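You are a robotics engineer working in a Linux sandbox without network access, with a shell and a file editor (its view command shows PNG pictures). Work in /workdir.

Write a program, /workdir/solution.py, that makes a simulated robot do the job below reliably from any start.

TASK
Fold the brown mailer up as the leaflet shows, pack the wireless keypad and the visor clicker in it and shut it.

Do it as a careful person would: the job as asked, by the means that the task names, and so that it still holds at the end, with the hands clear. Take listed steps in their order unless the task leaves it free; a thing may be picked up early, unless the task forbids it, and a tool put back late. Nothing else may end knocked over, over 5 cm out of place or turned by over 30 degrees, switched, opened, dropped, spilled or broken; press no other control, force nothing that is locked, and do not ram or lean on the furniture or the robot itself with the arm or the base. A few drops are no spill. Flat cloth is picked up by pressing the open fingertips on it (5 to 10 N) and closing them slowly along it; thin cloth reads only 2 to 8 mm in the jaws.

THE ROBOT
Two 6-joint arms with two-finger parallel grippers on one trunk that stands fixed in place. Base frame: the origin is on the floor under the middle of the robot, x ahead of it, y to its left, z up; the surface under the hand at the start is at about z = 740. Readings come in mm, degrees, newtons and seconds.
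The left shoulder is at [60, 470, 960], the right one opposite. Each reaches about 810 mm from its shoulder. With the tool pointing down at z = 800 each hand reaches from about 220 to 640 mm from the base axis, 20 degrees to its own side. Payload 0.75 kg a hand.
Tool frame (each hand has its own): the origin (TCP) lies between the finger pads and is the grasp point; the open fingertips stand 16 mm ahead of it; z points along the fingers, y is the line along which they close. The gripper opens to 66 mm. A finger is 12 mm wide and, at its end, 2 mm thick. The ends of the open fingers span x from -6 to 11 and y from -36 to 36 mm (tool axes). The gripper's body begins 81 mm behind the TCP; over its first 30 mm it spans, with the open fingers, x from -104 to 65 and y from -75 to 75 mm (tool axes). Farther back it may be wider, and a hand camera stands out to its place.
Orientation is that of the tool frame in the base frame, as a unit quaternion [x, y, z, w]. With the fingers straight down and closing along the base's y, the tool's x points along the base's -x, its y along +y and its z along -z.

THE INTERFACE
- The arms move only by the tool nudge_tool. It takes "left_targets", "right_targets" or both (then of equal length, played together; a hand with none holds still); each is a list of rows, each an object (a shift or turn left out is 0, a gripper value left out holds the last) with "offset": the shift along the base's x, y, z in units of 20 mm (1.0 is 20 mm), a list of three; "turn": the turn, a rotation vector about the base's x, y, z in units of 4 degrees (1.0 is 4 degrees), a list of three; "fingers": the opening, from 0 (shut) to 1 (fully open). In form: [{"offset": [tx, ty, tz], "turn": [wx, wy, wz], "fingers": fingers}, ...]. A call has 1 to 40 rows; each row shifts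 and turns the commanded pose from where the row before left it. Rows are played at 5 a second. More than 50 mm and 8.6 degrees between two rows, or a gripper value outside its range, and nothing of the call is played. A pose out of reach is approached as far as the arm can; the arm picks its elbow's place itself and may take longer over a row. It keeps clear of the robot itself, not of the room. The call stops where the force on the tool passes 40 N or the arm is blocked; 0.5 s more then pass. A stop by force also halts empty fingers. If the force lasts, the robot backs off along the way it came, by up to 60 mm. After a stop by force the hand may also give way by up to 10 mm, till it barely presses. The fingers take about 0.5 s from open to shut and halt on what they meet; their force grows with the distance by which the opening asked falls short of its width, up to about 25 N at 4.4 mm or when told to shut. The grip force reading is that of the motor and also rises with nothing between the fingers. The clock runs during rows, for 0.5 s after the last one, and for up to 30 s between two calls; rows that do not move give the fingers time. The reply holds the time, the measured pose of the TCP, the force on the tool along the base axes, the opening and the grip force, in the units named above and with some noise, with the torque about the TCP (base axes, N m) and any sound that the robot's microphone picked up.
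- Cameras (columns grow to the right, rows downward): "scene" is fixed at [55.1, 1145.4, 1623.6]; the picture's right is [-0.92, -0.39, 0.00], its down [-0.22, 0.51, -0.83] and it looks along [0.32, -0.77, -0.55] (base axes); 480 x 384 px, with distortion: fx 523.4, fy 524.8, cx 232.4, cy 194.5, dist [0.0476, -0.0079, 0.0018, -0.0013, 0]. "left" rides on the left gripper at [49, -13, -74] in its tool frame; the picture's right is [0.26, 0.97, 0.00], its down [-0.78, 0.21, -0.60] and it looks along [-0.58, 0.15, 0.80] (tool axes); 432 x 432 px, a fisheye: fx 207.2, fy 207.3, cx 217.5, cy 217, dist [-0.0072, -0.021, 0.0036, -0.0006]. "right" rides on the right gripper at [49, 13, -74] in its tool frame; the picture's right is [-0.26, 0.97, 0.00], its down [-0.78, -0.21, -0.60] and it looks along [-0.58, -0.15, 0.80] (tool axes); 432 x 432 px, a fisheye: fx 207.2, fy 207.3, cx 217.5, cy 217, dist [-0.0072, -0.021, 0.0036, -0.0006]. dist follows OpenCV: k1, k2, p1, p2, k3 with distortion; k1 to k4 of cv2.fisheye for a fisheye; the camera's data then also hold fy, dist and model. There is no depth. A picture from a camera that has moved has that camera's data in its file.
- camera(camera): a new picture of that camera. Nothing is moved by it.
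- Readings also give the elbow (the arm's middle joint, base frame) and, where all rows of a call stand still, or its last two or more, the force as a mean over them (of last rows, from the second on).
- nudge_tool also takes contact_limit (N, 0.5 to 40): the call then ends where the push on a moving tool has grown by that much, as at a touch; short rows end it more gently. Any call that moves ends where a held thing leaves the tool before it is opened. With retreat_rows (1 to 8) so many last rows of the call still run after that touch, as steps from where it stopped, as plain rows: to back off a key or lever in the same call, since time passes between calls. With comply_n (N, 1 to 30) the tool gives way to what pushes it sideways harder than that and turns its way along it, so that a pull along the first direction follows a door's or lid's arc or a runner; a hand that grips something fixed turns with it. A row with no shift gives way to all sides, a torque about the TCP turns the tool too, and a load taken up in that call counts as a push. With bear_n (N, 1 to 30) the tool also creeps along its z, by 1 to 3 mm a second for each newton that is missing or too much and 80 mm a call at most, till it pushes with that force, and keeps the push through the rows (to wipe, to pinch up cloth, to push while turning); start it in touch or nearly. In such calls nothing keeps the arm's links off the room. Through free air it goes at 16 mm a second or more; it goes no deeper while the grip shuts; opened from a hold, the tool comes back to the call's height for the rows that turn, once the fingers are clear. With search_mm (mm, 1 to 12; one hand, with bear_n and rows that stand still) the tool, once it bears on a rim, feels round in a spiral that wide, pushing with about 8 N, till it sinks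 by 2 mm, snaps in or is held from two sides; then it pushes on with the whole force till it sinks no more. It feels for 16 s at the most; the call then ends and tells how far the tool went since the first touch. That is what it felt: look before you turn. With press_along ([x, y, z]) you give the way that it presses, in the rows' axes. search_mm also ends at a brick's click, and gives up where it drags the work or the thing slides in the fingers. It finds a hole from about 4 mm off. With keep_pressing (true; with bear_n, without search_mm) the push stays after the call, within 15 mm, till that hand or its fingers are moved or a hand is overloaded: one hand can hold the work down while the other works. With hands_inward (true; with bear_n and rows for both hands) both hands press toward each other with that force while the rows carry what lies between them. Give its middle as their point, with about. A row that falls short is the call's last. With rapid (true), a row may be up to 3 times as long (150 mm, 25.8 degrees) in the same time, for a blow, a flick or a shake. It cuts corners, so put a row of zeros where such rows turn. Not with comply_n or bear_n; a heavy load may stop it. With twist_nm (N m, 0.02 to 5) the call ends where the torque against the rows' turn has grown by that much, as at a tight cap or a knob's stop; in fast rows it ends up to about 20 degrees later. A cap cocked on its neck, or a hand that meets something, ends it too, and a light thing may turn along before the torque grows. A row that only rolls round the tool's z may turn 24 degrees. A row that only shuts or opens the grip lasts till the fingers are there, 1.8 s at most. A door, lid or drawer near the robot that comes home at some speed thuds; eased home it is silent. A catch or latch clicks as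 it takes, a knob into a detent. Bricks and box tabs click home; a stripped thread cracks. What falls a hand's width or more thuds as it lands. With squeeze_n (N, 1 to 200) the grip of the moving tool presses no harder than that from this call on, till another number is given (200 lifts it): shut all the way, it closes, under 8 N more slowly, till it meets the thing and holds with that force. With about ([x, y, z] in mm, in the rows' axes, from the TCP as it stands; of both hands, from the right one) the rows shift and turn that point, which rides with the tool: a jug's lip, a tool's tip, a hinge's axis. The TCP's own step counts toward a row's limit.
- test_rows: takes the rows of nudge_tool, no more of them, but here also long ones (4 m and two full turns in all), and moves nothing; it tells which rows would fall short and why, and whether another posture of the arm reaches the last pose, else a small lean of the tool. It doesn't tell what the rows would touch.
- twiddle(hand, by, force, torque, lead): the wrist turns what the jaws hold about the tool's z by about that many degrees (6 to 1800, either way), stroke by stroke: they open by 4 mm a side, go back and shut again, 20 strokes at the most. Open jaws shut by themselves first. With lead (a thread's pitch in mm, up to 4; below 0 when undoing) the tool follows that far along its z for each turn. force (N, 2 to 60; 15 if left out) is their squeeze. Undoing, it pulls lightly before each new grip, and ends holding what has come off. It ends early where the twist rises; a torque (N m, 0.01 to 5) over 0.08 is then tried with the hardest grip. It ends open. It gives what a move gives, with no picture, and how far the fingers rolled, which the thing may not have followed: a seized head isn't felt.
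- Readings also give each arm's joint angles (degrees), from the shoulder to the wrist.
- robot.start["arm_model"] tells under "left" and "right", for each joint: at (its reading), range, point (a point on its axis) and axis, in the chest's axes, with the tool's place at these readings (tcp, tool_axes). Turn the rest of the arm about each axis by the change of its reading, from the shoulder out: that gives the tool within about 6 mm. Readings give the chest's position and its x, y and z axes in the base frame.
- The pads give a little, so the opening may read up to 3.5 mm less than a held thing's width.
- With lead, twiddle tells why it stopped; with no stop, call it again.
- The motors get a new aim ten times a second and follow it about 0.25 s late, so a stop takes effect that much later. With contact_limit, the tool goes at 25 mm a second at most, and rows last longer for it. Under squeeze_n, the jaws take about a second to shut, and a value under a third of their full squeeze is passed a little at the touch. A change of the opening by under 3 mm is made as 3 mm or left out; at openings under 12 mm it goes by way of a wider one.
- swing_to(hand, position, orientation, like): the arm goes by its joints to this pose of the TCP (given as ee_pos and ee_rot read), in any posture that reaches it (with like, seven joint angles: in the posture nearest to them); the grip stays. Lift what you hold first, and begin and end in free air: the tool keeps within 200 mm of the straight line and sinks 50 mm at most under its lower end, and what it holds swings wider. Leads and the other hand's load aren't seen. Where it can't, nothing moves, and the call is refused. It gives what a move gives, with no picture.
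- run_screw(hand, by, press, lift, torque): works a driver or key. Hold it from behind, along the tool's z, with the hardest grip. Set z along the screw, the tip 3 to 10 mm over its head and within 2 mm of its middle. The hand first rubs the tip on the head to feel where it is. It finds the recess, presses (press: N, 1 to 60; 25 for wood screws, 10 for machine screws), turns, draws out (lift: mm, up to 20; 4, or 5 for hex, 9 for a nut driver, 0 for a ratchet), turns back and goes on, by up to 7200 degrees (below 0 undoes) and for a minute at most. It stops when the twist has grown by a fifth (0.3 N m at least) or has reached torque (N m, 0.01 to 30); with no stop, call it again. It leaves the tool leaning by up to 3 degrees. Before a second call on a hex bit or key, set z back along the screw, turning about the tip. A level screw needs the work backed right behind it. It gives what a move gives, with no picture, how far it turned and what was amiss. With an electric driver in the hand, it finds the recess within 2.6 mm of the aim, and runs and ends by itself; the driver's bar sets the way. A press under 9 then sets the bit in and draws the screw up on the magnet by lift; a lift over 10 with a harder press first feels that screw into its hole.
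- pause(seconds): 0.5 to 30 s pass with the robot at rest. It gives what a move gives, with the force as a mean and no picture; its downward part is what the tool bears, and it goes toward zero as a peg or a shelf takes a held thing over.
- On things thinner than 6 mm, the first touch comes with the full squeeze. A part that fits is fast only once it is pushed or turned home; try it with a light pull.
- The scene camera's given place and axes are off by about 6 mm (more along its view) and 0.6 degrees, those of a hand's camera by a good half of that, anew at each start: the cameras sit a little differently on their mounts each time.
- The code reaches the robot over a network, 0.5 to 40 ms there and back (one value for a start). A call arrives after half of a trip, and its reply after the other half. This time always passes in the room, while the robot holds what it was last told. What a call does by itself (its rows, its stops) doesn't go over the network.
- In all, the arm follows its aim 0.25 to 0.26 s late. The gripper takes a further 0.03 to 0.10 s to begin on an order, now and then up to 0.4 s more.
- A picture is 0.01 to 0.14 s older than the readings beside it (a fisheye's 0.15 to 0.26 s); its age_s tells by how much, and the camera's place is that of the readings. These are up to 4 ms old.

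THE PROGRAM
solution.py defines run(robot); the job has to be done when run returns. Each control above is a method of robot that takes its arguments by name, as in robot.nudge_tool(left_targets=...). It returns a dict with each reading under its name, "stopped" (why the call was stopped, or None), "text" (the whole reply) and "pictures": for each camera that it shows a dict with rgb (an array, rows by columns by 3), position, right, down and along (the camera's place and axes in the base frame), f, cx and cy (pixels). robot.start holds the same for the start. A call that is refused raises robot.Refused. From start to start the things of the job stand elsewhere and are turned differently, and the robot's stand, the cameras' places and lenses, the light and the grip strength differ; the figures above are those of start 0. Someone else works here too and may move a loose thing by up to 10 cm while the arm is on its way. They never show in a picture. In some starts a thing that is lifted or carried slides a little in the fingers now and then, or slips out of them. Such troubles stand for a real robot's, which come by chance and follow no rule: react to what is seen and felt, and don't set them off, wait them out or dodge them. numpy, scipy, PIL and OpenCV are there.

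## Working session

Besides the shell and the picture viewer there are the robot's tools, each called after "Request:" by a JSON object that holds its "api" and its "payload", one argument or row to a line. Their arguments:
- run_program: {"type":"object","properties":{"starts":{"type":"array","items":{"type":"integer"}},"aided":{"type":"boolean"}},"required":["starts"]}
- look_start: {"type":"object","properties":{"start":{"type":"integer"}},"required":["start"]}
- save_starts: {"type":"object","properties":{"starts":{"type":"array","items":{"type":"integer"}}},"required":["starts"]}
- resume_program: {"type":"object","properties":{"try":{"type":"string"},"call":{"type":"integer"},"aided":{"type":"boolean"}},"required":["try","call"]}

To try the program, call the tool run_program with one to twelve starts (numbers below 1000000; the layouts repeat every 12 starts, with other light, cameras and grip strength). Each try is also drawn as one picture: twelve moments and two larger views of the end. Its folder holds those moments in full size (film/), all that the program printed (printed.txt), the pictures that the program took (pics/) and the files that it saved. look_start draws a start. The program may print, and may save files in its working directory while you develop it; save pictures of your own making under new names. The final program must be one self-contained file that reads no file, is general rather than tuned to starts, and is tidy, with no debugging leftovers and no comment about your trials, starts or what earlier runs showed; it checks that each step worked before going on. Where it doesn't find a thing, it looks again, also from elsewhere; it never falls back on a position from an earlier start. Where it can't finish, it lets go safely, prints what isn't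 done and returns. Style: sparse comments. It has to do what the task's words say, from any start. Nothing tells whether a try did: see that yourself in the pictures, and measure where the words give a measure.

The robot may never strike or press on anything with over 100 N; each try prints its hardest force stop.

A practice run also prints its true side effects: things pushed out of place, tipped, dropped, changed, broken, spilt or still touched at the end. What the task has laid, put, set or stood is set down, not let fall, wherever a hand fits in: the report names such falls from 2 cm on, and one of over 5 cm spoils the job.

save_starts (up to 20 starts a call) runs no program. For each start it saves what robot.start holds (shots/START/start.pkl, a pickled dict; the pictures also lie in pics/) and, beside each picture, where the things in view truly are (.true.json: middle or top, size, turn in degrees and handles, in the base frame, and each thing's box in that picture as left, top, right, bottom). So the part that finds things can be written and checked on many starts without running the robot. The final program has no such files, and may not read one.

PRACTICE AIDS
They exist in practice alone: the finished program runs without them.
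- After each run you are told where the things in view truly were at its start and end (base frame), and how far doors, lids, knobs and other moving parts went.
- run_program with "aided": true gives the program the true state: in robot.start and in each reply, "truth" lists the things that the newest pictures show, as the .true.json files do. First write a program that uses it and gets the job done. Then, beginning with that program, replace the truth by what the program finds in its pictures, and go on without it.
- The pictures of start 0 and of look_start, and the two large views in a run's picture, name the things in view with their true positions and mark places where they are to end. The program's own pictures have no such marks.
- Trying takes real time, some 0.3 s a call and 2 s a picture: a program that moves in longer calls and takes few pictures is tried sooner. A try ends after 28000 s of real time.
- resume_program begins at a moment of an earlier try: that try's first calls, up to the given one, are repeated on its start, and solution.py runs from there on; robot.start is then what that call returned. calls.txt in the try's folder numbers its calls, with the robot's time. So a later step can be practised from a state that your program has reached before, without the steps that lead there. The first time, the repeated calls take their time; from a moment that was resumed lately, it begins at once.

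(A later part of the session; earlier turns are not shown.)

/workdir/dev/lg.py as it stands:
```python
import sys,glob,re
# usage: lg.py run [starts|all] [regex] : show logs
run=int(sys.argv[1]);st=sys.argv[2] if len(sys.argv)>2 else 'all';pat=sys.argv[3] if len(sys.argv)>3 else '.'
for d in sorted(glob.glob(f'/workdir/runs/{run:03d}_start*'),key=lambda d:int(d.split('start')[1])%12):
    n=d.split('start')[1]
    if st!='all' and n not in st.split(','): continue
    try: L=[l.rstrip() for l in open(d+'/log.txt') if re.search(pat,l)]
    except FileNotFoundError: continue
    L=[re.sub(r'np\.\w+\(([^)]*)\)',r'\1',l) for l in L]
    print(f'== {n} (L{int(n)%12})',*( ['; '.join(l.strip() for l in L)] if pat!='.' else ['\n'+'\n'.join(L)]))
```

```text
truly, at the end (base frame, mm): brown mailer middle [316.0, 44.0, 741.0], turned -77.0 degrees; wireless keypad middle [347.0, 50.0, 752.0], turned 13.0 degrees; brown mailer inside top [320.0, 45.0, 743.0], turned -77.0 degrees; visor clicker middle [295.0, 84.0, 751.0], turned -167.0 degrees; brown mailer left lid wing middle [324.0, 133.0, 854.0], turned to 70.3 degrees (shut 90.0, open 0.0); brown mailer tuck flap middle [330.0, 48.0, 918.0], turned to 67.1 degrees (shut 90.0, open 0.0); brown mailer left wall top middle [297.0, 127.0, 802.0], turned to 93.7 degrees (shut 90.0, open 0.0); brown mailer lid middle [364.0, 55.0, 857.0], turned to 8.9 degrees (shut 90.0, open 0.0); brown mailer left outer wall middle [296.0, 130.0, 772.0], turned to 89.6 degrees (shut 90.0, open 0.0); brown mailer left inner wall middle [297.0, 124.0, 772.0], turned to 85.6 degrees (shut 90.0, open 0.0); brown mailer right lid wing middle [361.0, -29.0, 854.0], turned to 77.7 degrees (shut 90.0, open 0.0); brown mailer right wall top middle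 [335.0, -39.0, 802.0], turned to 92.5 degrees (shut 90.0, open 0.0); brown mailer back wall middle [371.0, 57.0, 772.0], turned to 89.5 degrees (shut 90.0, open 0.0); brown mailer right front ear middle [305.0, -46.0, 771.0], turned to 89.5 degrees (shut 90.0, open 0.0); brown mailer front wall middle [261.0, 31.0, 772.0], turned to 90.0 degrees (shut 90.0, open 0.0); brown mailer right outer wall middle [336.0, -42.0, 772.0], turned to 89.6 degrees (shut 90.0, open 0.0)
truly, parts that move: brown mailer right outer wall turns from 90 (shut) to 0 (open) degrees: -0 at the start, -0.1 to 90.4 on the way, 89.6 at the end; brown mailer left inner wall turns from 90 (shut) to 0 (open) degrees: 0 at the start, -2.2 to 109.5 on the way, 85.6 at the end; brown mailer right wall top turns from 90 (shut) to 0 (open) degrees: 0 at the start, -0.9 to 99.3 on the way, 92.5 at the end; brown mailer right back ear turns from 90 (shut) to 0 (open) degrees: 0 at the start, 0 to 142.1 on the way, 89.5 at the end; brown mailer right inner wall turns from 90 (shut) to 0 (open) degrees: 0 at the start, -1.5 to 110.8 on the way, 86.9 at the end; brown mailer left wall top turns from 90 (shut) to 0 (open) degrees: 0 at the start, 0 to 99.5 on the way, 93.7 at the end; brown mailer right front ear turns from 90 (shut) to 0 (open) degrees: -0 at the start, -73.3 to 146.4 on the way, 89.5 at the end; brown mailer left outer wall turns from 90 (shut) to 0 (open) degrees: -0 at the start, -0.1 to 90.4 on the way, 89.6 at the end
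FAILED step 14 shut the lid at call 1904 t 2810

start 78: the program ran to its end; ended at 1026 s after 661 calls; force stops 0; side effects: wj keypad on the floor; picture: runs/066_start78/film.png
truly, at the start (base frame, mm): brown mailer middle [331.0, 96.0, 741.0], turned -111.0 degrees; wireless keypad middle [470.0, -185.0, 749.0], turned 13.0 degrees; brown mailer inside top [334.0, 94.0, 743.0], turned -111.0 degrees; visor clicker middle [436.0, 369.0, 748.0], turned 82.0 degrees; brown mailer left inner wall middle [398.0, 269.0, 741.0], turned to 0.0 degrees (shut 90.0, open 0.0); mailer leaflet middle [654.0, 465.0, 873.0], turned -90.0 degrees; brown mailer left wall top middle [386.0, 238.0, 741.0], turned to 0.0 degrees (shut 90.0, open 0.0); brown mailer left back ear middle [450.0, 167.0, 741.0], turned to 0.0 degrees (shut 90.0, open 0.0); brown mailer left outer wall middle [374.0, 206.0, 741.0], turned to -0.0 degrees (shut 90.0, open 0.0); brown mailer right back ear middle [371.0, -38.0, 741.0], turned to 0.0 degrees (shut 90.0, open 0.0); brown mailer right outer wall middle [288.0, -15.0, 741.0], turned to -0.0 degrees (shut 90.0, open 0.0); brown mailer right wall top middle [275.0, -47.0, 741.0], turned to 0.0 degrees (shut 90.0, open 0.0); brown mailer back wall middle [412.0, 64.0, 741.0], turned to -0.0 degrees (shut 90.0, open 0.0); brown mailer right inner wall middle [263.0, -78.0, 741.0], turned to 0.0 degrees (shut 90.0, open 0.0); brown mailer left lid wing middle [528.0, 126.0, 741.0], turned to 0.0 degrees (shut 90.0, open 0.0); brown mailer right lid wing middle [456.0, -60.0, 741.0], turned to 0.0 degrees (shut 90.0, open 0.0)
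truly, at the end (base frame, mm): brown mailer middle [557.0, -754.0, 101.0], turned -49.0 degrees; wireless keypad middle [523.0, -439.0, 23.0], turned -63.0 degrees; brown mailer inside top [554.0, -757.0, 102.0], turned -49.0 degrees; visor clicker middle [436.0, 369.0, 748.0], turned 82.0 degrees
truly, parts that move: brown mailer left inner wall turns from 90 (shut) to 0 (open) degrees: 0 at the start, -0.1 to 0.6 on the way, 0.6 at the end; brown mailer left wall top turns from 90 (shut) to 0 (open) degrees: 0 at the start, 0 to 4.6 on the way, 4.6 at the end; brown mailer left back ear turns from 90 (shut) to 0 (open) degrees: 0 at the start, 0 to 141 on the way, 66.8 at the end; brown mailer left outer wall turns from 90 (shut) to 0 (open) degrees: -0 at the start, -0.1 to 9.5 on the way, 9.5 at the end; brown mailer right back ear turns from 90 (shut) to 0 (open) degrees: 0 at the start, 0 to 142.2 on the way, 82.4 at the end; brown mailer right outer wall turns from 90 (shut) to 0 (open) degrees: -0 at the start, -0.1 to 90.4 on the way, 46.7 at the end; brown mailer right wall top turns from 90 (shut) to 0 (open) degrees: 0 at the start, -0.5 to 90.3 on the way, 16.5 at the end; brown mailer back wall turns from 90 (shut) to 0 (open) degrees: -0 at the start, -0 to 132.8 on the way, 68.3 at the end
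CRASH AssertionError('box tipped') in ['attempt', 'side_wall', 'see']
FAILED step 6 roll the right side wall in at call 661 t 1026

start 79: the program ran to its end; ended at 1662 s after 1104 calls; force stops 1, the hardest at 40 N; side effects: none; picture: runs/066_start79/film.png
truly, at the start (base frame, mm): brown mailer middle [315.0, 5.0, 741.0], turned -84.0 degrees; wireless keypad middle [530.0, -281.0, 749.0], turned -144.0 degrees; brown mailer inside top [319.0, 5.0, 743.0], turned -84.0 degrees; visor clicker middle [429.0, 254.0, 748.0], turned 108.0 degrees; brown mailer right inner wall middle [333.0, -181.0, 741.0], turned to 0.0 degrees (shut 90.0, open 0.0); brown mailer right wall top middle [330.0, -148.0, 741.0], turned to 0.0 degrees (shut 90.0, open 0.0); brown mailer right outer wall middle [327.0, -114.0, 741.0], turned to -0.0 degrees (shut 90.0, open 0.0); brown mailer right back ear middle [411.0, -96.0, 741.0], turned to 0.0 degrees (shut 90.0, open 0.0); brown mailer right front ear middle [240.0, -113.0, 741.0], turned to -0.0 degrees (shut 90.0, open 0.0); brown mailer right lid wing middle [497.0, -77.0, 741.0], turned to 0.0 degrees (shut 90.0, open 0.0); brown mailer left wall top middle [300.0, 157.0, 741.0], turned to 0.0 degrees (shut 90.0, open 0.0); brown mailer left inner wall middle [296.0, 190.0, 741.0], turned to 0.0 degrees (shut 90.0, open 0.0); brown mailer left outer wall middle [303.0, 123.0, 741.0], turned to -0.0 degrees (shut 90.0, open 0.0); brown mailer left back ear middle [389.0, 122.0, 741.0], turned to 0.0 degrees (shut 90.0, open 0.0); brown mailer back wall middle [401.0, 13.0, 741.0], turned to -0.0 degrees (shut 90.0, open 0.0); brown mailer left front ear middle [219.0, 105.0, 741.0], turned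 to -0.0 degrees (shut 90.0, open 0.0)
truly, at the end (base frame, mm): brown mailer middle [392.0, -19.0, 741.0], turned -102.0 degrees; wireless keypad middle [549.0, -305.0, 749.0], turned 150.0 degrees; brown mailer inside top [395.0, -19.0, 743.0], turned -102.0 degrees; visor clicker middle [439.0, 255.0, 748.0], turned -120.0 degrees; brown mailer left back ear middle [443.0, 68.0, 770.0], turned to 66.0 degrees (shut 90.0, open 0.0); brown mailer left front ear middle [378.0, 74.0, 771.0], turned to 82.6 degrees (shut 90.0, open 0.0); brown mailer left lid wing middle [465.0, 68.0, 858.0], turned to -0.0 degrees (shut 90.0, open 0.0); brown mailer left outer wall middle [415.0, 98.0, 742.0], turned to 0.0 degrees (shut 90.0, open 0.0); brown mailer left wall top middle [422.0, 131.0, 742.0], turned to 0.2 degrees (shut 90.0, open 0.0); brown mailer back wall middle [446.0, -30.0, 772.0], turned to 90.7 degrees (shut 90.0, open 0.0); brown mailer lid middle [445.0, -30.0, 857.0], turned to 0.0 degrees (shut 90.0, open 0.0); brown mailer left inner wall middle [429.0, 164.0, 742.0], turned to -0.1 degrees (shut 90.0, open 0.0); brown mailer front wall middle [336.0, -7.0, 772.0], turned to 89.3 degrees (shut 90.0, open 0.0); brown mailer tuck flap middle [444.0, -29.0, 939.0], turned to -0.0 degrees (shut 90.0, open 0.0); brown mailer right inner wall middle [375.0, -98.0, 772.0], turned to 86.1 degrees (shut 90.0, open 0.0); brown mailer right wall top middle [374.0, -102.0, 802.0], turned to 93.2 degrees (shut 90.0, open 0.0)
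truly, parts that move: brown mailer right inner wall turns from 90 (shut) to 0 (open) degrees: 0 at the start, -0.2 to 104.6 on the way, 86.1 at the end; brown mailer right wall top turns from 90 (shut) to 0 (open) degrees: 0 at the start, -0.6 to 98.4 on the way, 93.2 at the end; brown mailer right outer wall turns from 90 (shut) to 0 (open) degrees: -0 at the start, -0.1 to 90.5 on the way, 89.6 at the end; brown mailer right back ear turns from 90 (shut) to 0 (open) degrees: 0 at the start, -0.4 to 142.9 on the way, 89.5 at the end; brown mailer right front ear turns from 90 (shut) to 0 (open) degrees: -0 at the start, -74.6 to 145.5 on the way, 89.5 at the end; brown mailer right lid wing turns from 90 (shut) to 0 (open) degrees: 0 at the start, -9.9 to 1.5 on the way, -0.3 at the end; brown mailer left wall top turns from 90 (shut) to 0 (open) degrees: 0 at the start, 0 to 1.1 on the way, 0.2 at the end; brown mailer left inner wall turns from 90 (shut) to 0 (open) degrees: 0 at the start, -0.1 to 0 on the way, -0.1 at the end
FAILED step 6 roll the right side wall in at call 1104 t 1661

start 80: the program ran to its end; ended at 1783 s after 1262 calls; force stops 0; side effects: none; picture: runs/066_start80/film.png
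truly, at the start (base frame, mm): brown mailer middle [326.0, 230.0, 741.0], turned -111.0 degrees; wireless keypad middle [424.0, -112.0, 749.0], turned -139.0 degrees; brown mailer inside top [330.0, 228.0, 743.0], turned -111.0 degrees; visor clicker middle [478.0, 489.0, 748.0], turned -10.0 degrees; brown mailer right back ear middle [367.0, 96.0, 741.0], turned to 0.0 degrees (shut 90.0, open 0.0); brown mailer left front ear middle [286.0, 363.0, 741.0], turned to -0.0 degrees (shut 90.0, open 0.0); brown mailer right inner wall middle [260.0, 56.0, 741.0], turned to 0.0 degrees (shut 90.0, open 0.0); brown mailer left inner wall middle [393.0, 403.0, 741.0], turned to 0.0 degrees (shut 90.0, open 0.0); brown mailer right wall top middle [272.0, 87.0, 741.0], turned to 0.0 degrees (shut 90.0, open 0.0); brown mailer left wall top middle [381.0, 372.0, 741.0], turned to 0.0 degrees (shut 90.0, open 0.0); brown mailer right lid wing middle [453.0, 75.0, 741.0], turned to 0.0 degrees (shut 90.0, open 0.0); brown mailer right outer wall middle [284.0, 118.0, 741.0], turned to -0.0 degrees (shut 90.0, open 0.0); brown mailer left outer wall middle [369.0, 341.0, 741.0], turned to -0.0 degrees (shut 90.0, open 0.0); brown mailer back wall middle [408.0, 198.0, 741.0], turned to -0.0 degrees (shut 90.0, open 0.0); brown mailer front wall middle [245.0, 261.0, 741.0], turned to 0.0 degrees (shut 90.0, open 0.0); brown mailer right front ear middle [207.0, 157.0, 741.0], turned to -0.0 degrees (shut 90.0, open 0.0)
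truly, at the end (base frame, mm): brown mailer middle [337.0, -7.0, 741.0], turned -90.0 degrees; wireless keypad middle [268.0, -191.0, 749.0], turned 30.0 degrees; brown mailer inside top [341.0, -7.0, 743.0], turned -90.0 degrees; visor clicker middle [308.0, 21.0, 751.0], turned -178.0 degrees; mailer leaflet middle [654.0, 565.0, 873.0], turned -90.0 degrees
truly, parts that move: brown mailer right back ear turns from 90 (shut) to 0 (open) degrees: 0 at the start, 0 to 144.5 on the way, 89.5 at the end; brown mailer left front ear turns from 90 (shut) to 0 (open) degrees: -0 at the start, -76.1 to 145.8 on the way, 89.5 at the end; brown mailer right inner wall turns from 90 (shut) to 0 (open) degrees: 0 at the start, -0.2 to 110.4 on the way, 86 at the end; brown mailer left inner wall turns from 90 (shut) to 0 (open) degrees: 0 at the start, -1.7 to 111.1 on the way, 86.3 at the end; brown mailer right wall top turns from 90 (shut) to 0 (open) degrees: 0 at the start, 0 to 99.1 on the way, 93.3 at the end; brown mailer left wall top turns from 90 (shut) to 0 (open) degrees: 0 at the start, -1.3 to 99.5 on the way, 93 at the end; brown mailer right lid wing turns from 90 (shut) to 0 (open) degrees: 0 at the start, -2.1 to 0.1 on the way, -0.7 at the end; brown mailer right outer wall turns from 90 (shut) to 0 (open) degrees: -0 at the start, -0.1 to 90.5 on the way, 89.6 at the end
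FAILED step 10 pack the keypad at call 1262 t 1782

start 81: the program ran to its end; ended at 1827 s after 1191 calls; force stops 0; side effects: none; picture: runs/066_start81/film.png
truly, at the start (base frame, mm): brown mailer middle [309.0, 34.0, 741.0], turned -94.0 degrees; wireless keypad middle [499.0, -308.0, 749.0], turned -143.0 degrees; brown mailer inside top [313.0, 33.0, 743.0], turned -94.0 degrees; visor clicker middle [303.0, 350.0, 748.0], turned 119.0 degrees; brown mailer right inner wall middle [295.0, -152.0, 741.0], turned to 0.0 degrees (shut 90.0, open 0.0); brown mailer right wall top middle [298.0, -119.0, 741.0], turned to 0.0 degrees (shut 90.0, open 0.0); brown mailer left outer wall middle [319.0, 152.0, 741.0], turned to -0.0 degrees (shut 90.0, open 0.0); brown mailer left wall top middle [321.0, 186.0, 741.0], turned to 0.0 degrees (shut 90.0, open 0.0); brown mailer right outer wall middle [300.0, -85.0, 741.0], turned to -0.0 degrees (shut 90.0, open 0.0); brown mailer left inner wall middle [324.0, 219.0, 741.0], turned to 0.0 degrees (shut 90.0, open 0.0); brown mailer right back ear middle [386.0, -83.0, 741.0], turned to 0.0 degrees (shut 90.0, open 0.0); brown mailer left back ear middle [403.0, 137.0, 741.0], turned to 0.0 degrees (shut 90.0, open 0.0); brown mailer left front ear middle [233.0, 150.0, 741.0], turned to -0.0 degrees (shut 90.0, open 0.0); brown mailer right front ear middle [216.0, -69.0, 741.0], turned to -0.0 degrees (shut 90.0, open 0.0); brown mailer back wall middle [396.0, 27.0, 741.0], turned to -0.0 degrees (shut 90.0, open 0.0); brown mailer front wall middle [223.0, 40.0, 741.0], turned to 0.0 degrees (shut 90.0, open 0.0)
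truly, at the end (base frame, mm): brown mailer right wall top middle [338.0, -95.0, 802.0], turned to 91.7 degrees (shut 90.0, open 0.0); brown mailer left wall top middle [338.0, 75.0, 802.0], turned to 93.0 degrees (shut 90.0, open 0.0); brown mailer right outer wall middle [338.0, -99.0, 772.0], turned to 89.6 degrees (shut 90.0, open 0.0); brown mailer left outer wall middle [338.0, 79.0, 772.0], turned to 89.6 degrees (shut 90.0, open 0.0); brown mailer right lid wing middle [339.0, -87.0, 778.0], turned to 89.0 degrees (shut 90.0, open 0.0); brown mailer left lid wing middle [339.0, 67.0, 778.0], turned to 89.0 degrees (shut 90.0, open 0.0); brown mailer right inner wall middle [338.0, -91.0, 772.0], turned to 87.7 degrees (shut 90.0, open 0.0); brown mailer left inner wall middle [338.0, 71.0, 772.0], turned to 86.3 degrees (shut 90.0, open 0.0); brown mailer lid middle [339.0, -10.0, 800.0], turned to 91.5 degrees (shut 90.0, open 0.0); brown mailer front wall middle [281.0, -10.0, 772.0], turned to 89.4 degrees (shut 90.0, open 0.0); brown mailer back wall middle [394.0, -10.0, 772.0], turned to 90.9 degrees (shut 90.0, open 0.0); mailer leaflet middle [654.0, 365.0, 873.0], turned -90.0 degrees
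truly, parts that move: brown mailer right inner wall turns from 90 (shut) to 0 (open) degrees: 0 at the start, -0.1 to 110.3 on the way, 87.7 at the end; brown mailer right wall top turns from 90 (shut) to 0 (open) degrees: 0 at the start, -0.4 to 98.9 on the way, 91.7 at the end; brown mailer left outer wall turns from 90 (shut) to 0 (open) degrees: -0 at the start, -0 to 90.4 on the way, 89.6 at the end; brown mailer left wall top turns from 90 (shut) to 0 (open) degrees: 0 at the start, -0.5 to 99.6 on the way, 93 at the end; brown mailer right outer wall turns from 90 (shut) to 0 (open) degrees: -0 at the start, -0.4 to 90.4 on the way, 89.6 at the end; brown mailer left inner wall turns from 90 (shut) to 0 (open) degrees: 0 at the start, -1.6 to 99.8 on the way, 86.3 at the end; brown mailer right back ear turns from 90 (shut) to 0 (open) degrees: 0 at the start, -0.3 to 140.6 on the way, 89.5 at the end; brown mailer left back ear turns from 90 (shut) to 0 (open) degrees: 0 at the start, -0.1 to 139.2 on the way, 89.5 at the end
done, t 1827 cpu 78 stops 4 retries 2

start 82: the program ran to its end; ended at 1830 s after 1310 calls; force stops 0; side effects: wj mailer right roll is still touched; picture: runs/066_start82/film.png
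truly, at the start (base frame, mm): brown mailer middle [442.0, -8.0, 741.0], turned -145.0 degrees; wireless keypad middle [355.0, -295.0, 749.0], turned -79.0 degrees; brown mailer inside top [444.0, -11.0, 743.0], turned -145.0 degrees; visor clicker middle [677.0, 215.0, 748.0], turned -93.0 degrees; brown mailer right inner wall middle [290.0, -116.0, 741.0], turned to 0.0 degrees (shut 90.0, open 0.0); brown mailer right wall top middle [317.0, -96.0, 741.0], turned to 0.0 degrees (shut 90.0, open 0.0); brown mailer right outer wall middle [345.0, -77.0, 741.0], turned to -0.0 degrees (shut 90.0, open 0.0); brown mailer right front ear middle [303.0, -2.0, 741.0], turned to -0.0 degrees (shut 90.0, open 0.0); brown mailer right back ear middle [402.0, -141.0, 741.0], turned to 0.0 degrees (shut 90.0, open 0.0); brown mailer front wall middle [392.0, 63.0, 741.0], turned to 0.0 degrees (shut 90.0, open 0.0); brown mailer right lid wing middle [461.0, -206.0, 741.0], turned to 0.0 degrees (shut 90.0, open 0.0); brown mailer back wall middle [492.0, -79.0, 741.0], turned to -0.0 degrees (shut 90.0, open 0.0); brown mailer lid middle [542.0, -148.0, 741.0], turned to -0.0 degrees (shut 90.0, open 0.0); brown mailer left front ear middle [482.0, 126.0, 741.0], turned to -0.0 degrees (shut 90.0, open 0.0); brown mailer left outer wall middle [539.0, 61.0, 741.0], turned to -0.0 degrees (shut 90.0, open 0.0)
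truly, at the end (base frame, mm): brown mailer middle [391.0, -32.0, 741.0], turned -90.0 degrees; wireless keypad middle [346.0, -306.0, 749.0], turned 61.0 degrees; brown mailer inside top [395.0, -33.0, 743.0], turned -90.0 degrees; visor clicker middle [677.0, 215.0, 748.0], turned -93.0 degrees; brown mailer right wall top middle [390.0, -118.0, 802.0], turned to 94.9 degrees (shut 90.0, open 0.0); brown mailer right outer wall middle [390.0, -121.0, 772.0], turned to 89.6 degrees (shut 90.0, open 0.0); brown mailer right inner wall middle [390.0, -114.0, 772.0], turned to 85.3 degrees (shut 90.0, open 0.0); brown mailer right lid wing middle [447.0, -132.0, 858.0], turned to -0.8 degrees (shut 90.0, open 0.0); brown mailer back wall middle [447.0, -33.0, 772.0], turned to 89.9 degrees (shut 90.0, open 0.0); brown mailer lid middle [448.0, -33.0, 857.0], turned to -0.1 degrees (shut 90.0, open 0.0); brown mailer front wall middle [334.0, -32.0, 772.0], turned to 89.8 degrees (shut 90.0, open 0.0); brown mailer tuck flap middle [448.0, -33.0, 939.0], turned to -0.0 degrees (shut 90.0, open 0.0); brown mailer left wall top middle [392.0, 53.0, 803.0], turned to 89.5 degrees (shut 90.0, open 0.0); brown mailer left inner wall middle [391.0, 49.0, 773.0], turned to 89.8 degrees (shut 90.0, open 0.0); brown mailer left back ear middle [423.0, 52.0, 771.0], turned to 89.5 degrees (shut 90.0, open 0.0); brown mailer left outer wall middle [392.0, 56.0, 772.0], turned to 89.5 degrees (shut 90.0, open 0.0)
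truly, parts that move: brown mailer right inner wall turns from 90 (shut) to 0 (open) degrees: 0 at the start, -1.7 to 109.6 on the way, 85.3 at the end; brown mailer right wall top turns from 90 (shut) to 0 (open) degrees: 0 at the start, -0.4 to 98.2 on the way, 94.9 at the end; brown mailer right outer wall turns from 90 (shut) to 0 (open) degrees: -0 at the start, -0.1 to 90.4 on the way, 89.6 at the end; brown mailer right front ear turns from 90 (shut) to 0 (open) degrees: -0 at the start, -75.5 to 145.8 on the way, 89.5 at the end; brown mailer right back ear turns from 90 (shut) to 0 (open) degrees: 0 at the start, 0 to 146.3 on the way, 89.5 at the end; brown mailer front wall turns from 90 (shut) to 0 (open) degrees: 0 at the start, 0 to 160.2 on the way, 89.8 at the end; brown mailer right lid wing turns from 90 (shut) to 0 (open) degrees: 0 at the start, -4.5 to 0.3 on the way, -0.8 at the end; brown mailer back wall turns from 90 (shut) to 0 (open) degrees: -0 at the start, -0 to 133.7 on the way, 89.9 at the end
FAILED step 7 roll the left side wall in at call 1310 t 1829

start 83: the program ran to its end; ended at 2302 s after 1476 calls; force stops 6, the hardest at 54 N; side effects: none; picture: runs/066_start83/film.png
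truly, at the start (base frame, mm): brown mailer middle [240.0, 119.0, 741.0], turned -88.0 degrees; wireless keypad middle [450.0, -162.0, 749.0], turned 43.0 degrees; brown mailer inside top [244.0, 120.0, 743.0], turned -88.0 degrees; visor clicker middle [347.0, 335.0, 748.0], turned 41.0 degrees; mailer leaflet middle [554.0, 415.0, 873.0], turned -90.0 degrees; brown mailer right wall top middle [246.0, -33.0, 742.0], turned to -0.0 degrees (shut 90.0, open 0.0); brown mailer right outer wall middle [245.0, 0.0, 742.0], turned to 0.0 degrees (shut 90.0, open 0.0); brown mailer right back ear middle [330.0, 13.0, 741.0], turned to 0.0 degrees (shut 90.0, open 0.0); brown mailer right inner wall middle [247.0, -67.0, 742.0], turned to 0.0 degrees (shut 90.0, open 0.0); brown mailer right front ear middle [159.0, 6.0, 742.0], turned to 0.0 degrees (shut 90.0, open 0.0); brown mailer right lid wing middle [417.0, 27.0, 742.0], turned to 0.0 degrees (shut 90.0, open 0.0); brown mailer left back ear middle [321.0, 232.0, 742.0], turned to 0.0 degrees (shut 90.0, open 0.0); brown mailer left inner wall middle [233.0, 305.0, 742.0], turned to 0.0 degrees (shut 90.0, open 0.0); brown mailer left lid wing middle [409.0, 225.0, 742.0], turned to 0.0 degrees (shut 90.0, open 0.0); brown mailer back wall middle [327.0, 123.0, 741.0], turned to 0.0 degrees (shut 90.0, open 0.0); brown mailer left wall top middle [234.0, 272.0, 742.0], turned to -0.0 degrees (shut 90.0, open 0.0)
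truly, at the end (base frame, mm): brown mailer middle [342.0, -20.0, 741.0], turned -88.0 degrees; brown mailer lid middle [342.0, -20.0, 800.0], turned to 91.5 degrees (shut 90.0, open 0.0); brown mailer back wall middle [398.0, -18.0, 772.0], turned to 90.9 degrees (shut 90.0, open 0.0); brown mailer tuck flap middle [288.0, -22.0, 771.0], turned to 88.1 degrees (shut 90.0, open 0.0); brown mailer front wall middle [285.0, -22.0, 772.0], turned to 89.5 degrees (shut 90.0, open 0.0); brown mailer right wall top middle [345.0, -105.0, 802.0], turned to 92.4 degrees (shut 90.0, open 0.0); brown mailer right inner wall middle [345.0, -102.0, 772.0], turned to 87.5 degrees (shut 90.0, open 0.0); brown mailer right outer wall middle [345.0, -108.0, 772.0], turned to 89.6 degrees (shut 90.0, open 0.0); brown mailer left wall top middle [339.0, 65.0, 802.0], turned to 93.9 degrees (shut 90.0, open 0.0); brown mailer left inner wall middle [339.0, 61.0, 772.0], turned to 85.4 degrees (shut 90.0, open 0.0); brown mailer left outer wall middle [339.0, 69.0, 772.0], turned to 89.6 degrees (shut 90.0, open 0.0)
truly, parts that move: brown mailer right wall top turns from 90 (shut) to 0 (open) degrees: -0 at the start, -0.5 to 94.9 on the way, 92.4 at the end; brown mailer right outer wall turns from 90 (shut) to 0 (open) degrees: 0 at the start, -0.3 to 90.5 on the way, 89.6 at the end; brown mailer right back ear turns from 90 (shut) to 0 (open) degrees: 0 at the start, -0.2 to 143.8 on the way, 89.5 at the end; brown mailer right inner wall turns from 90 (shut) to 0 (open) degrees: 0 at the start, -0.2 to 109.2 on the way, 87.5 at the end; brown mailer right front ear turns from 90 (shut) to 0 (open) degrees: 0 at the start, -74.6 to 147 on the way, 89.5 at the end; brown mailer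 right lid wing turns from 90 (shut) to 0 (open) degrees: 0 at the start, -1.4 to 142.4 on the way, 88.4 at the end; brown mailer left back ear turns from 90 (shut) to 0 (open) degrees: 0 at the start, -0.1 to 144 on the way, 89.5 at the end; brown mailer left inner wall turns from 90 (shut) to 0 (open) degrees: 0 at the start, -2.7 to 99 on the way, 85.4 at the end
FAILED step 14 shut the lid at call 1476 t 2302
```

```bash
cd /workdir; ls; wc -l src/*; python3 dev/lg.py 66 all 'Trying|\^ at|CORRECTED|FAILED|ODD' | cut -c1-220 | head -200
```

```text
dev
pics
runs
shots
solution.py
src
start0
tools_truth.py
v
   194 src/a_geom.py
    82 src/b_model.py
   135 src/c_fit.py
   269 src/d_arms.py
    45 src/e_calib.py
    96 src/f_shape.py
    97 src/g_world.py
   259 src/h_touch.py
   148 src/i_find.py
   137 src/j_look.py
   271 src/k_move.py
   290 src/l_fold.py
    97 src/m_pack.py
   149 src/m_shut.py
    86 src/z_run.py
  2355 total
== 72 (L0) [182] ODD stopped in row 4 (right hand): the force on the tool passed its limit at 40 N (the readings are from after the stop); the commanded pose is now the measured one; Trying to bring the mailer within rea
== 73 (L1) Trying to raise the back wall: the mailer has slipped; ^ at 448 ['back_wall', 'lift']; [911] ODD stopped in row 5 (right hand): the held thing left the tool; the commanded pose is now the measured one; CORRECT
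== 74 (L2) CORRECTED; [592] ODD stopped in row 5 (right hand): the held thing left the tool; the commanded pose is now the measured one; [614] ODD heard: click, click; [802] ODD stopped in row 8 (left hand): the held thi
== 75 (L3) [585] ODD stopped in row 4 (right hand): the held thing left the tool; the commanded pose is now the measured one; [586] ODD stopped in row 3 (right hand): the held thing left the tool; the commanded pose is n
== 76 (L4) [239] ODD stopped in row 5 (right hand): the held thing left the tool; the commanded pose is now the measured one; [539] ODD heard: click, click; [684] ODD stopped in row 5 (left hand): the held thing left the
== 77 (L5) [237] ODD stopped in row 3 (right hand): the held thing left the tool; the commanded pose is now the measured one; Trying to roll the right side wall in: the right side wall does not lift; ^ at 455 ['side_wall
== 78 (L6) [240] ODD stopped in row 3 (right hand): the held thing left the tool; the commanded pose is now the measured one; CORRECTED; [510] ODD stopped in row 4 (right hand): the held thing left the tool; the commande
== 79 (L7) [259] ODD stopped in row 9 (left hand): the force on the tool passed its limit at 40 N (the readings are from after the stop); the commanded pose is now the measured one; Trying to raise the back wall: a hand 
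== 80 (L8) [239] ODD stopped in row 4 (right hand): the held thing left the tool; the commanded pose is now the measured one; [503] ODD stopped in row 6 (right hand): the held thing left the tool; the commanded pose is n
== 81 (L9) [484] ODD stopped in row 5 (right hand): the held thing left the tool; the commanded pose is now the measured one; [489] ODD stopped in row 4 (right hand): the held thing left the tool; the commanded pose is n
== 82 (L10) [299] ODD stopped in row 3 (right hand): the held thing left the tool; the commanded pose is now the measured one; [664] ODD heard: click, click; [814] ODD stopped in row 10 (left hand): the held thing left t
== 83 (L11) CORRECTED; [512] ODD stopped in row 5 (right hand): the held thing left the tool; the commanded pose is now the measured one; [543] ODD heard: click, click; [677] ODD stopped in row 30 (left hand): the force 
```

```bash
cd /workdir; cat src/l_fold.py
```

```text
# ------------------------------------------------------ folding the walls

# An ear's angle, and the tilt, heading and roll of the finger that pushes it.
EARS = {"right back ear": np.array([(0, 52, 175, 40), (145, 46, 158, 40)], float),
        "right front ear": np.array([(-45, 28, 198, 66), (30, 50, 177, 66)], float)}
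CREEP = 8  # seconds for which a crease is held so that it keeps more of its bend


class Builder(Mover):
    """Steps two to five of the leaflet."""

    bending, curled, locked = (), (), ()

    def wait(self, seconds):
        self.hands.wait(seconds)

    def begin(self, hand, *creases):
        """Notes which creases a hand is about to bend, and brings the mailer back if it has drifted."""
        self.employ(hand)
        self.bending = [self.named(name) for name in creases]
        for _ in range(2):
            if self.astray(self.spot):
                self.park(*HANDS)
                try:
                    self.move_to(self.spot)
                except Trouble as trouble:
                    print("The mailer stays where it is:", trouble)
                    break
        self.employ(hand)

    def move_to(self, target):
        """Slides the mailer, by a finished side wall if it has one."""
        H = self.hands
        if not self.locked:
            self.slide([between(self.M, target, t) for t in np.linspace(0, 1, 17)])
            return self.see()

        def grip(tilt, slant):
            return tip_at(np.array([85.0, -12, 44]), rot(1, tilt) @ rot(0, slant) @ lean(0, 180, -90))

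        hand = min(self.locked, key=lambda h: SIDE[h] * self.M[1, 3])
        self.employ(hand)
        T = grip(*self.choose(hand, stances((0,), (12, 20, 28)), lambda *s: [(grip(*s), {})], 40.0))
        self.reach(hand, shifted(T, 30 * UP), 15 * UP, 40.0)
        self.go(hand, [T])
        if 6 < H.grip(hand, 0.0) < 16:
            H.joint_path(hand, [target @ inv(self.M) @ self.placed(T)])
            self.M = target
            self.go(hand, [shifted(T, 2 * UP), T])
            H.settle(hand, 1.5, 2)
        H.grip(hand, 40.0)
        self.go(hand, [shifted(T, 55 * UP)])
        self.see()

    def lift(self, stroke, creases, high, tries=3):
        """Hooks a flap up till it stays off the table. Returns whether it does."""
        for _ in range(tries):
            self.hook(*stroke)
            self.see(*creases)
            if high():
                return True
            if self.astray(self.spot, 14, 4.5):
                raise Trouble("the mailer has slipped")
        return False

    def back_wall(self):
        H, hand, creases = self.hands, "right", ("back", "right back ear")
        self.begin(hand, *creases)
        if self.angle("back") < 64:
            self.hold(55, -30, 43, 89, 38)
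            self.see()
            if self.angle("back") < 5.5 and not self.lift(BACK_HOOK, creases, lambda: self.angle("back") > 5.5):
                raise Trouble("the back wall does not lift")
            first = max(self.angle("back") - 20, 0)
            T, z = fork_pose(first, 66, 146, 44), 0.0
            self.reach(hand, shifted(T, 0 if first else 9 * UP), (25, 0, 0) if first else 40 * UP, 66.0)
            if not first:
                H.touch(hand)
                z = max(self.fingertip(hand, -UP)[2], -3) + 1.5
            self.go(hand, [shifted(T, (z + 1) * UP)] + [shifted(fork_pose(first, 66, x, 44), z * UP) for x in (140, 72)], 5)
            for low, high, opening in ((first + 10, 70, 66), (70, 112, 9), (112, 130, 30)):
                H[hand].opening, angles = opening, np.linspace(low, high, 7)
                self.go(hand, [fork_pose(a, opening) for a in angles], 8, [arc_point(0, (0, 1, 0), a + 90, a / 18) for a in angles])
            self.wait(CREEP)
            T = fork_pose(75, 30)
            self.go(hand, [fork_pose(a, 30) for a in (115, 100, 85)] + [T, shifted(T, (0, 12, 0)), shifted(T, (80, 15, 35))])
            self.angles["back"] = 73.0
            self.see(*creases)
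            self.let_go(self.holder)
        if self.angle("back") < 64:
            raise Trouble("the back wall does not stay up")

    def front_wall(self):
        hand, crease, way, stance = "right", (60, -HALF_Y, 0), (0, -1, 0), (-11, -90)
        creases = "front", "left front ear", "right front ear"
        self.begin(hand, *creases)
        if self.angle("front") < 14:
            self.hold(-50, -8, 43, -9, 228)
            self.see()
            if not self.lift(FRONT_HOOK, ["front"], lambda: self.angle("front") > 14):
                raise Trouble("the front wall does not lift")
            self.let_go(self.holder)

        def opening(angle):
            return float(np.interp(angle, (100, 130), (66, 30)))

        def shove(angle):
            return shove_pose(crease, way, stance, angle, WALL, min(16, angle / 2.5), 14, opening(angle))

        if self.angle("front") < 78:
            self.begin(hand, *creases)
            self.hold(-15, 33, 30, 37, 140)
            self.see("front")
            forth, back = np.linspace(self.angle("front"), 160, 22), np.arange(160, 69, -10)
            self.reach(hand, shifted(shove(forth[0]), (0, -9, 0)), 30 * UP, 66.0)
            self.go(hand, [shove(a) for a in forth], 8, [arc_point(0, way, a + 90, min(a / 20, 6)) for a in forth], [opening(a) for a in forth])
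            self.wait(CREEP)
            self.go(hand, [shove(a) for a in back] + [hook_pose(crease, way, stance, 75, 85, pitch=15)], 8, None, [opening(a) for a in back] + [66])
            self.angles.update(zip(creases, (95.0, -40.0, -40.0)))
            self.park(*HANDS)
            self.see(*creases, "back")
        if self.angle("front") < 78:
            raise Trouble("the front wall does not stay up")

    def ear(self, name):
        hand, table, now = self.worker, EARS[name], self.mirrored(self.angles)
        place = 123, (76.5 if "back" in name else -76.5)

        def push(angle, *change):
            R = lean(*np.add([np.interp(angle, table[:, 0], column) for column in table.T[1:]], change))
            return behind({**now, name: angle}, name, place, R)

        def face(angle):
            return unfold(np.eye(4), {**now, name: angle})[name][:3, 2]

        first = self.angle(name)
        change = self.choose(hand, stances((0, -8, -16, 8), (0, -10, 10), (0, -20, 20, -45)),
                             lambda *c: [(push(a, *c), {name: a}) for a in (first, 50, 100, 142)], 0.0, [name], 1.0)
        self.reach(hand, shifted(push(first, *change), -7 * face(first)), np.array([18, 0, 28]) - 3 * face(first))
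        angles = np.linspace(first, 142, 18)
        self.go(hand, [push(a, *change) for a in angles], 8, [face(a) * max(a, 0) / 45 for a in angles])
        self.wait(CREEP)
        self.go(hand, [push(a, *change) for a in np.linspace(142, 65, 8)] + [shifted(push(65, *change), (25, 0, 25))])
        self.angles[self.named(name)] = 84.0
        self.see(name, name.split()[1])

    def ears(self, hand):
        self.park(*HANDS)
        self.begin(hand, *EARS, "back", "front")
        for name in EARS:
            if self.angle(name) < 62:
                self.hold_middle()
                self.ear(name)
            if self.angle(name) < 62:
                raise Trouble(f"the {self.named(name)} does not stay in")

    def hold_middle(self):
        if not self.hands[self.holder].holding:
            self.hold(*((-23, -9, 11, 53, 143) if self.locked else (-18, -15, 24, 0, 177)), 20)
            self.see()

    @property
    def side(self):
        return [self.angle(name) for name in SIDE_CREASES]

    def raise_side(self):
        """Lifts the side's flap and bends it up at its foot."""
        hand = self.worker
        if edge_height(self.side) < 14 and not self.lift(SIDE_HOOK, SIDE_CREASES, lambda: edge_height(self.side) > 14):
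            raise Trouble(f"the {hand} side wall does not lift")
        first = np.interp(edge_height(self.side), [edge_height(row) for row in RAISE[:3]], (0, 1, 2))
        rows = [row_at(RAISE, u) for u in np.linspace(first + 0.2, 4, 16)]
        stance = self.choose(hand, stances((0, 10, -10), (90, -90)), lambda *s: [(curl_pose(*row, None, *s), side_angles(row)) for row in rows[::5]],
                             0.0, SIDE_CREASES, 1.0)
        T = curl_pose(*self.side, 30, None, *stance)
        self.reach(hand, shifted(T, (9, 0, -2)), (12, 0, 30))
        self.go(hand, [T] + [curl_pose(*row, None, *stance) for row in rows], 6)
        self.wait(4)
        poses = [curl_pose(*row_at(RAISE, u), None, *stance) for u in np.linspace(4, 1.7, 8)]
        self.go(hand, poses + [shifted(poses[-1], (25, 0, 0))])
        self.angles.update(self.mirrored(side_angles((48, 4, 15))))
        self.see(*SIDE_CREASES, closely=True)

    def curl_side(self):
        """Bends the narrow top of the side wall, which would else stay straight."""
        H, hand = self.hands, self.worker
        stance = self.choose(hand, stances((0, 10, -10), (90, -90)), lambda *s: [(curl_pose(*row, 15, *s), side_angles(row)) for row in CURL],
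                             0.0, SIDE_CREASES, 1.0)
        self.reach(hand, shifted(curl_pose(*self.side, 48, 15, *stance), -6 * inner_face(self.side)), (45, 0, 10))
        rows = [row_at(CURL, u) for u in np.linspace(np.clip((self.side[0] - 50) / 40, 0.1, 1), 4, 17)]
        self.go(hand, [curl_pose(*row, 15, *stance) for row in rows], 4, [inner_face(row) * (4 if i < 4 else 9) for i, row in enumerate(rows)])
        self.wait(CREEP)
        T = self.planned(H[hand].target)
        self.go(hand, [shifted(T, (12, 0, 12)), shifted(T, (60, 0, 25))], 5)
        self.angles.update(self.mirrored(side_angles((50, 34, 12))))
        self.curled += (hand,)
        self.park(*HANDS)
        self.see(*SIDE_CREASES, "back", "front", closely=True)

    def hold_upright(self):
        """Holds the mailer by its far back ear, which also pulls the back wall upright."""
        H, hand, R, first = self.hands, self.holder, lean(58, 15, 0), self.angle("back")
        T = ear_press_pose(first, R)
        self.reach(hand, shifted(T, 6 * UP), (-10, 0, 25))
        H.touch(hand)
        sunk = (at(self.planned(H[hand].T), TIP) - at(T, TIP))[2] * UP
        self.go(hand, [shifted(ear_press_pose(a, R), sunk) for a in np.linspace(first, 88, 8)], 4, [-f * UP for f in np.linspace(6, 9, 8)])
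        self.angles["back"] = 90.0

    def roll_side(self):
        """Rolls the inner wall over the ears and pinches it to the outer one."""
        H, hand = self.hands, self.worker
        T, opening = roll_pose(*self.side, 14, 40)
        self.reach(hand, shifted(T, -8 * inner_face(self.side)), 15 * UP - 20 * inner_face(self.side), opening)
        self.go(hand, [T])
        marks = [min(np.interp(sum(self.side) + 15, ROLL[:, :3].sum(1), np.arange(len(ROLL))), 1.9), 2, 3, 5]
        for low, high in zip(marks, marks[1:]):
            poses, openings = zip(*[roll_pose(*row_at(ROLL, u)) for u in np.linspace(low, high, int((high - low) * 4) + 2)[1:]])
            self.go(hand, poses, 6, None, openings)
            if high == 5:
                self.wait(CREEP)
            self.snap(f'u{high}')  # DEV
        T, wide = poses[-1], openings[-1]
        out = T[:3, 1] * np.sign(T[0, 1])
        T = shifted(T, UP * np.clip((at(H[hand].T, TIP) - at(H[hand].target, TIP))[2], -3, 8))
        for openings in (np.linspace(wide, 22, 4)[1:], (18, 14, 11)):
            self.go(hand, [shifted(T, out * (wide - o) / 2) for o in openings], 3, None, openings)
            self.snap('close')  # DEV
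        H.grip(hand, 0.0)

    def seat_side(self, clicks):
        """Pushes the pinched wall down till its tabs click into their slots."""
        H, hand = self.hands, self.worker
        T = self.planned(H[hand].T)
        for squeeze, newtons in ((10, 20), (14, 29), (200, 29), (7, 16)):
            self.snap('seat')  # DEV
            if H.clicks > clicks:
                break
            H.grip(hand, 0.0, squeeze_n=squeeze)
            self.wait(1)
            H.press(hand, newtons)
            self.wait(2)
            self.snap(f'S{squeeze} N{newtons}')  # DEV
            H.press(hand, 0)
        H.grip(hand, 40.0, squeeze_n=200)
        self.go(hand, [shifted(T, 65 * UP)])

    def pinch_side(self):
        """Takes a side wall that is rolled in already between the fingers."""
        T = tip_at(np.array([HALF_X - 4, -8, 30]), rot(0, 12) @ lean(0, 180, -90))
        self.reach(self.worker, shifted(T, (-8, 0, 45)), 15 * UP, 66.0)
        self.go(self.worker, [shifted(T, (-8, 0, 0))])
        self.go(self.worker, [T], 2, None, [20.0])
        self.hands.grip(self.worker, 0.0)

    def side_wall(self, hand):
        H = self.hands
        if self.locked:
            self.park(*HANDS)
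        self.begin(hand, *SIDE_CREASES, "back")
        if hand not in self.locked:
            for tries in range(3):
                if self.side[0] < 33:
                    self.hold_middle()
                    self.raise_side()
            if self.side[0] < 33:
                raise Trouble(f"the {hand} side wall does not stay up")
            if hand not in self.curled:
                self.hold_middle()
                self.curl_side()
            if self.locked:
                self.bear(self.holder, tip_at(np.array([-76.0, 0, 66]), lean(45, 0, -90)), 12, (-10, 0, 15))
            else:
                self.hold_upright()
            clicks = H.clicks
            self.roll_side() if sum(self.side) < 225 else self.pinch_side()
            self.seat_side(clicks)
            self.angles.update(self.mirrored(side_angles((90, 82, 98) if H.clicks > clicks else (75, 70, 60))))
            self.see(*SIDE_CREASES, closely=H.clicks == clicks)
            if H.clicks == clicks or self.side[0] < 78:
                raise Trouble(f"the {hand} side wall does not lock")
            self.locked += (hand,)
        self.bear(hand, tip_at(np.array([76.0, 0, 67]), lean(45, 180, 90)), 15, (10, 0, 15))
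        H.press(hand, 27)
        self.wait(1)
        self.angles.update(self.mirrored({**side_angles((90, 93, 87)), **dict.fromkeys(EARS, 90.0)}))
        self.park(*HANDS)
        self.see("back", "front")
```

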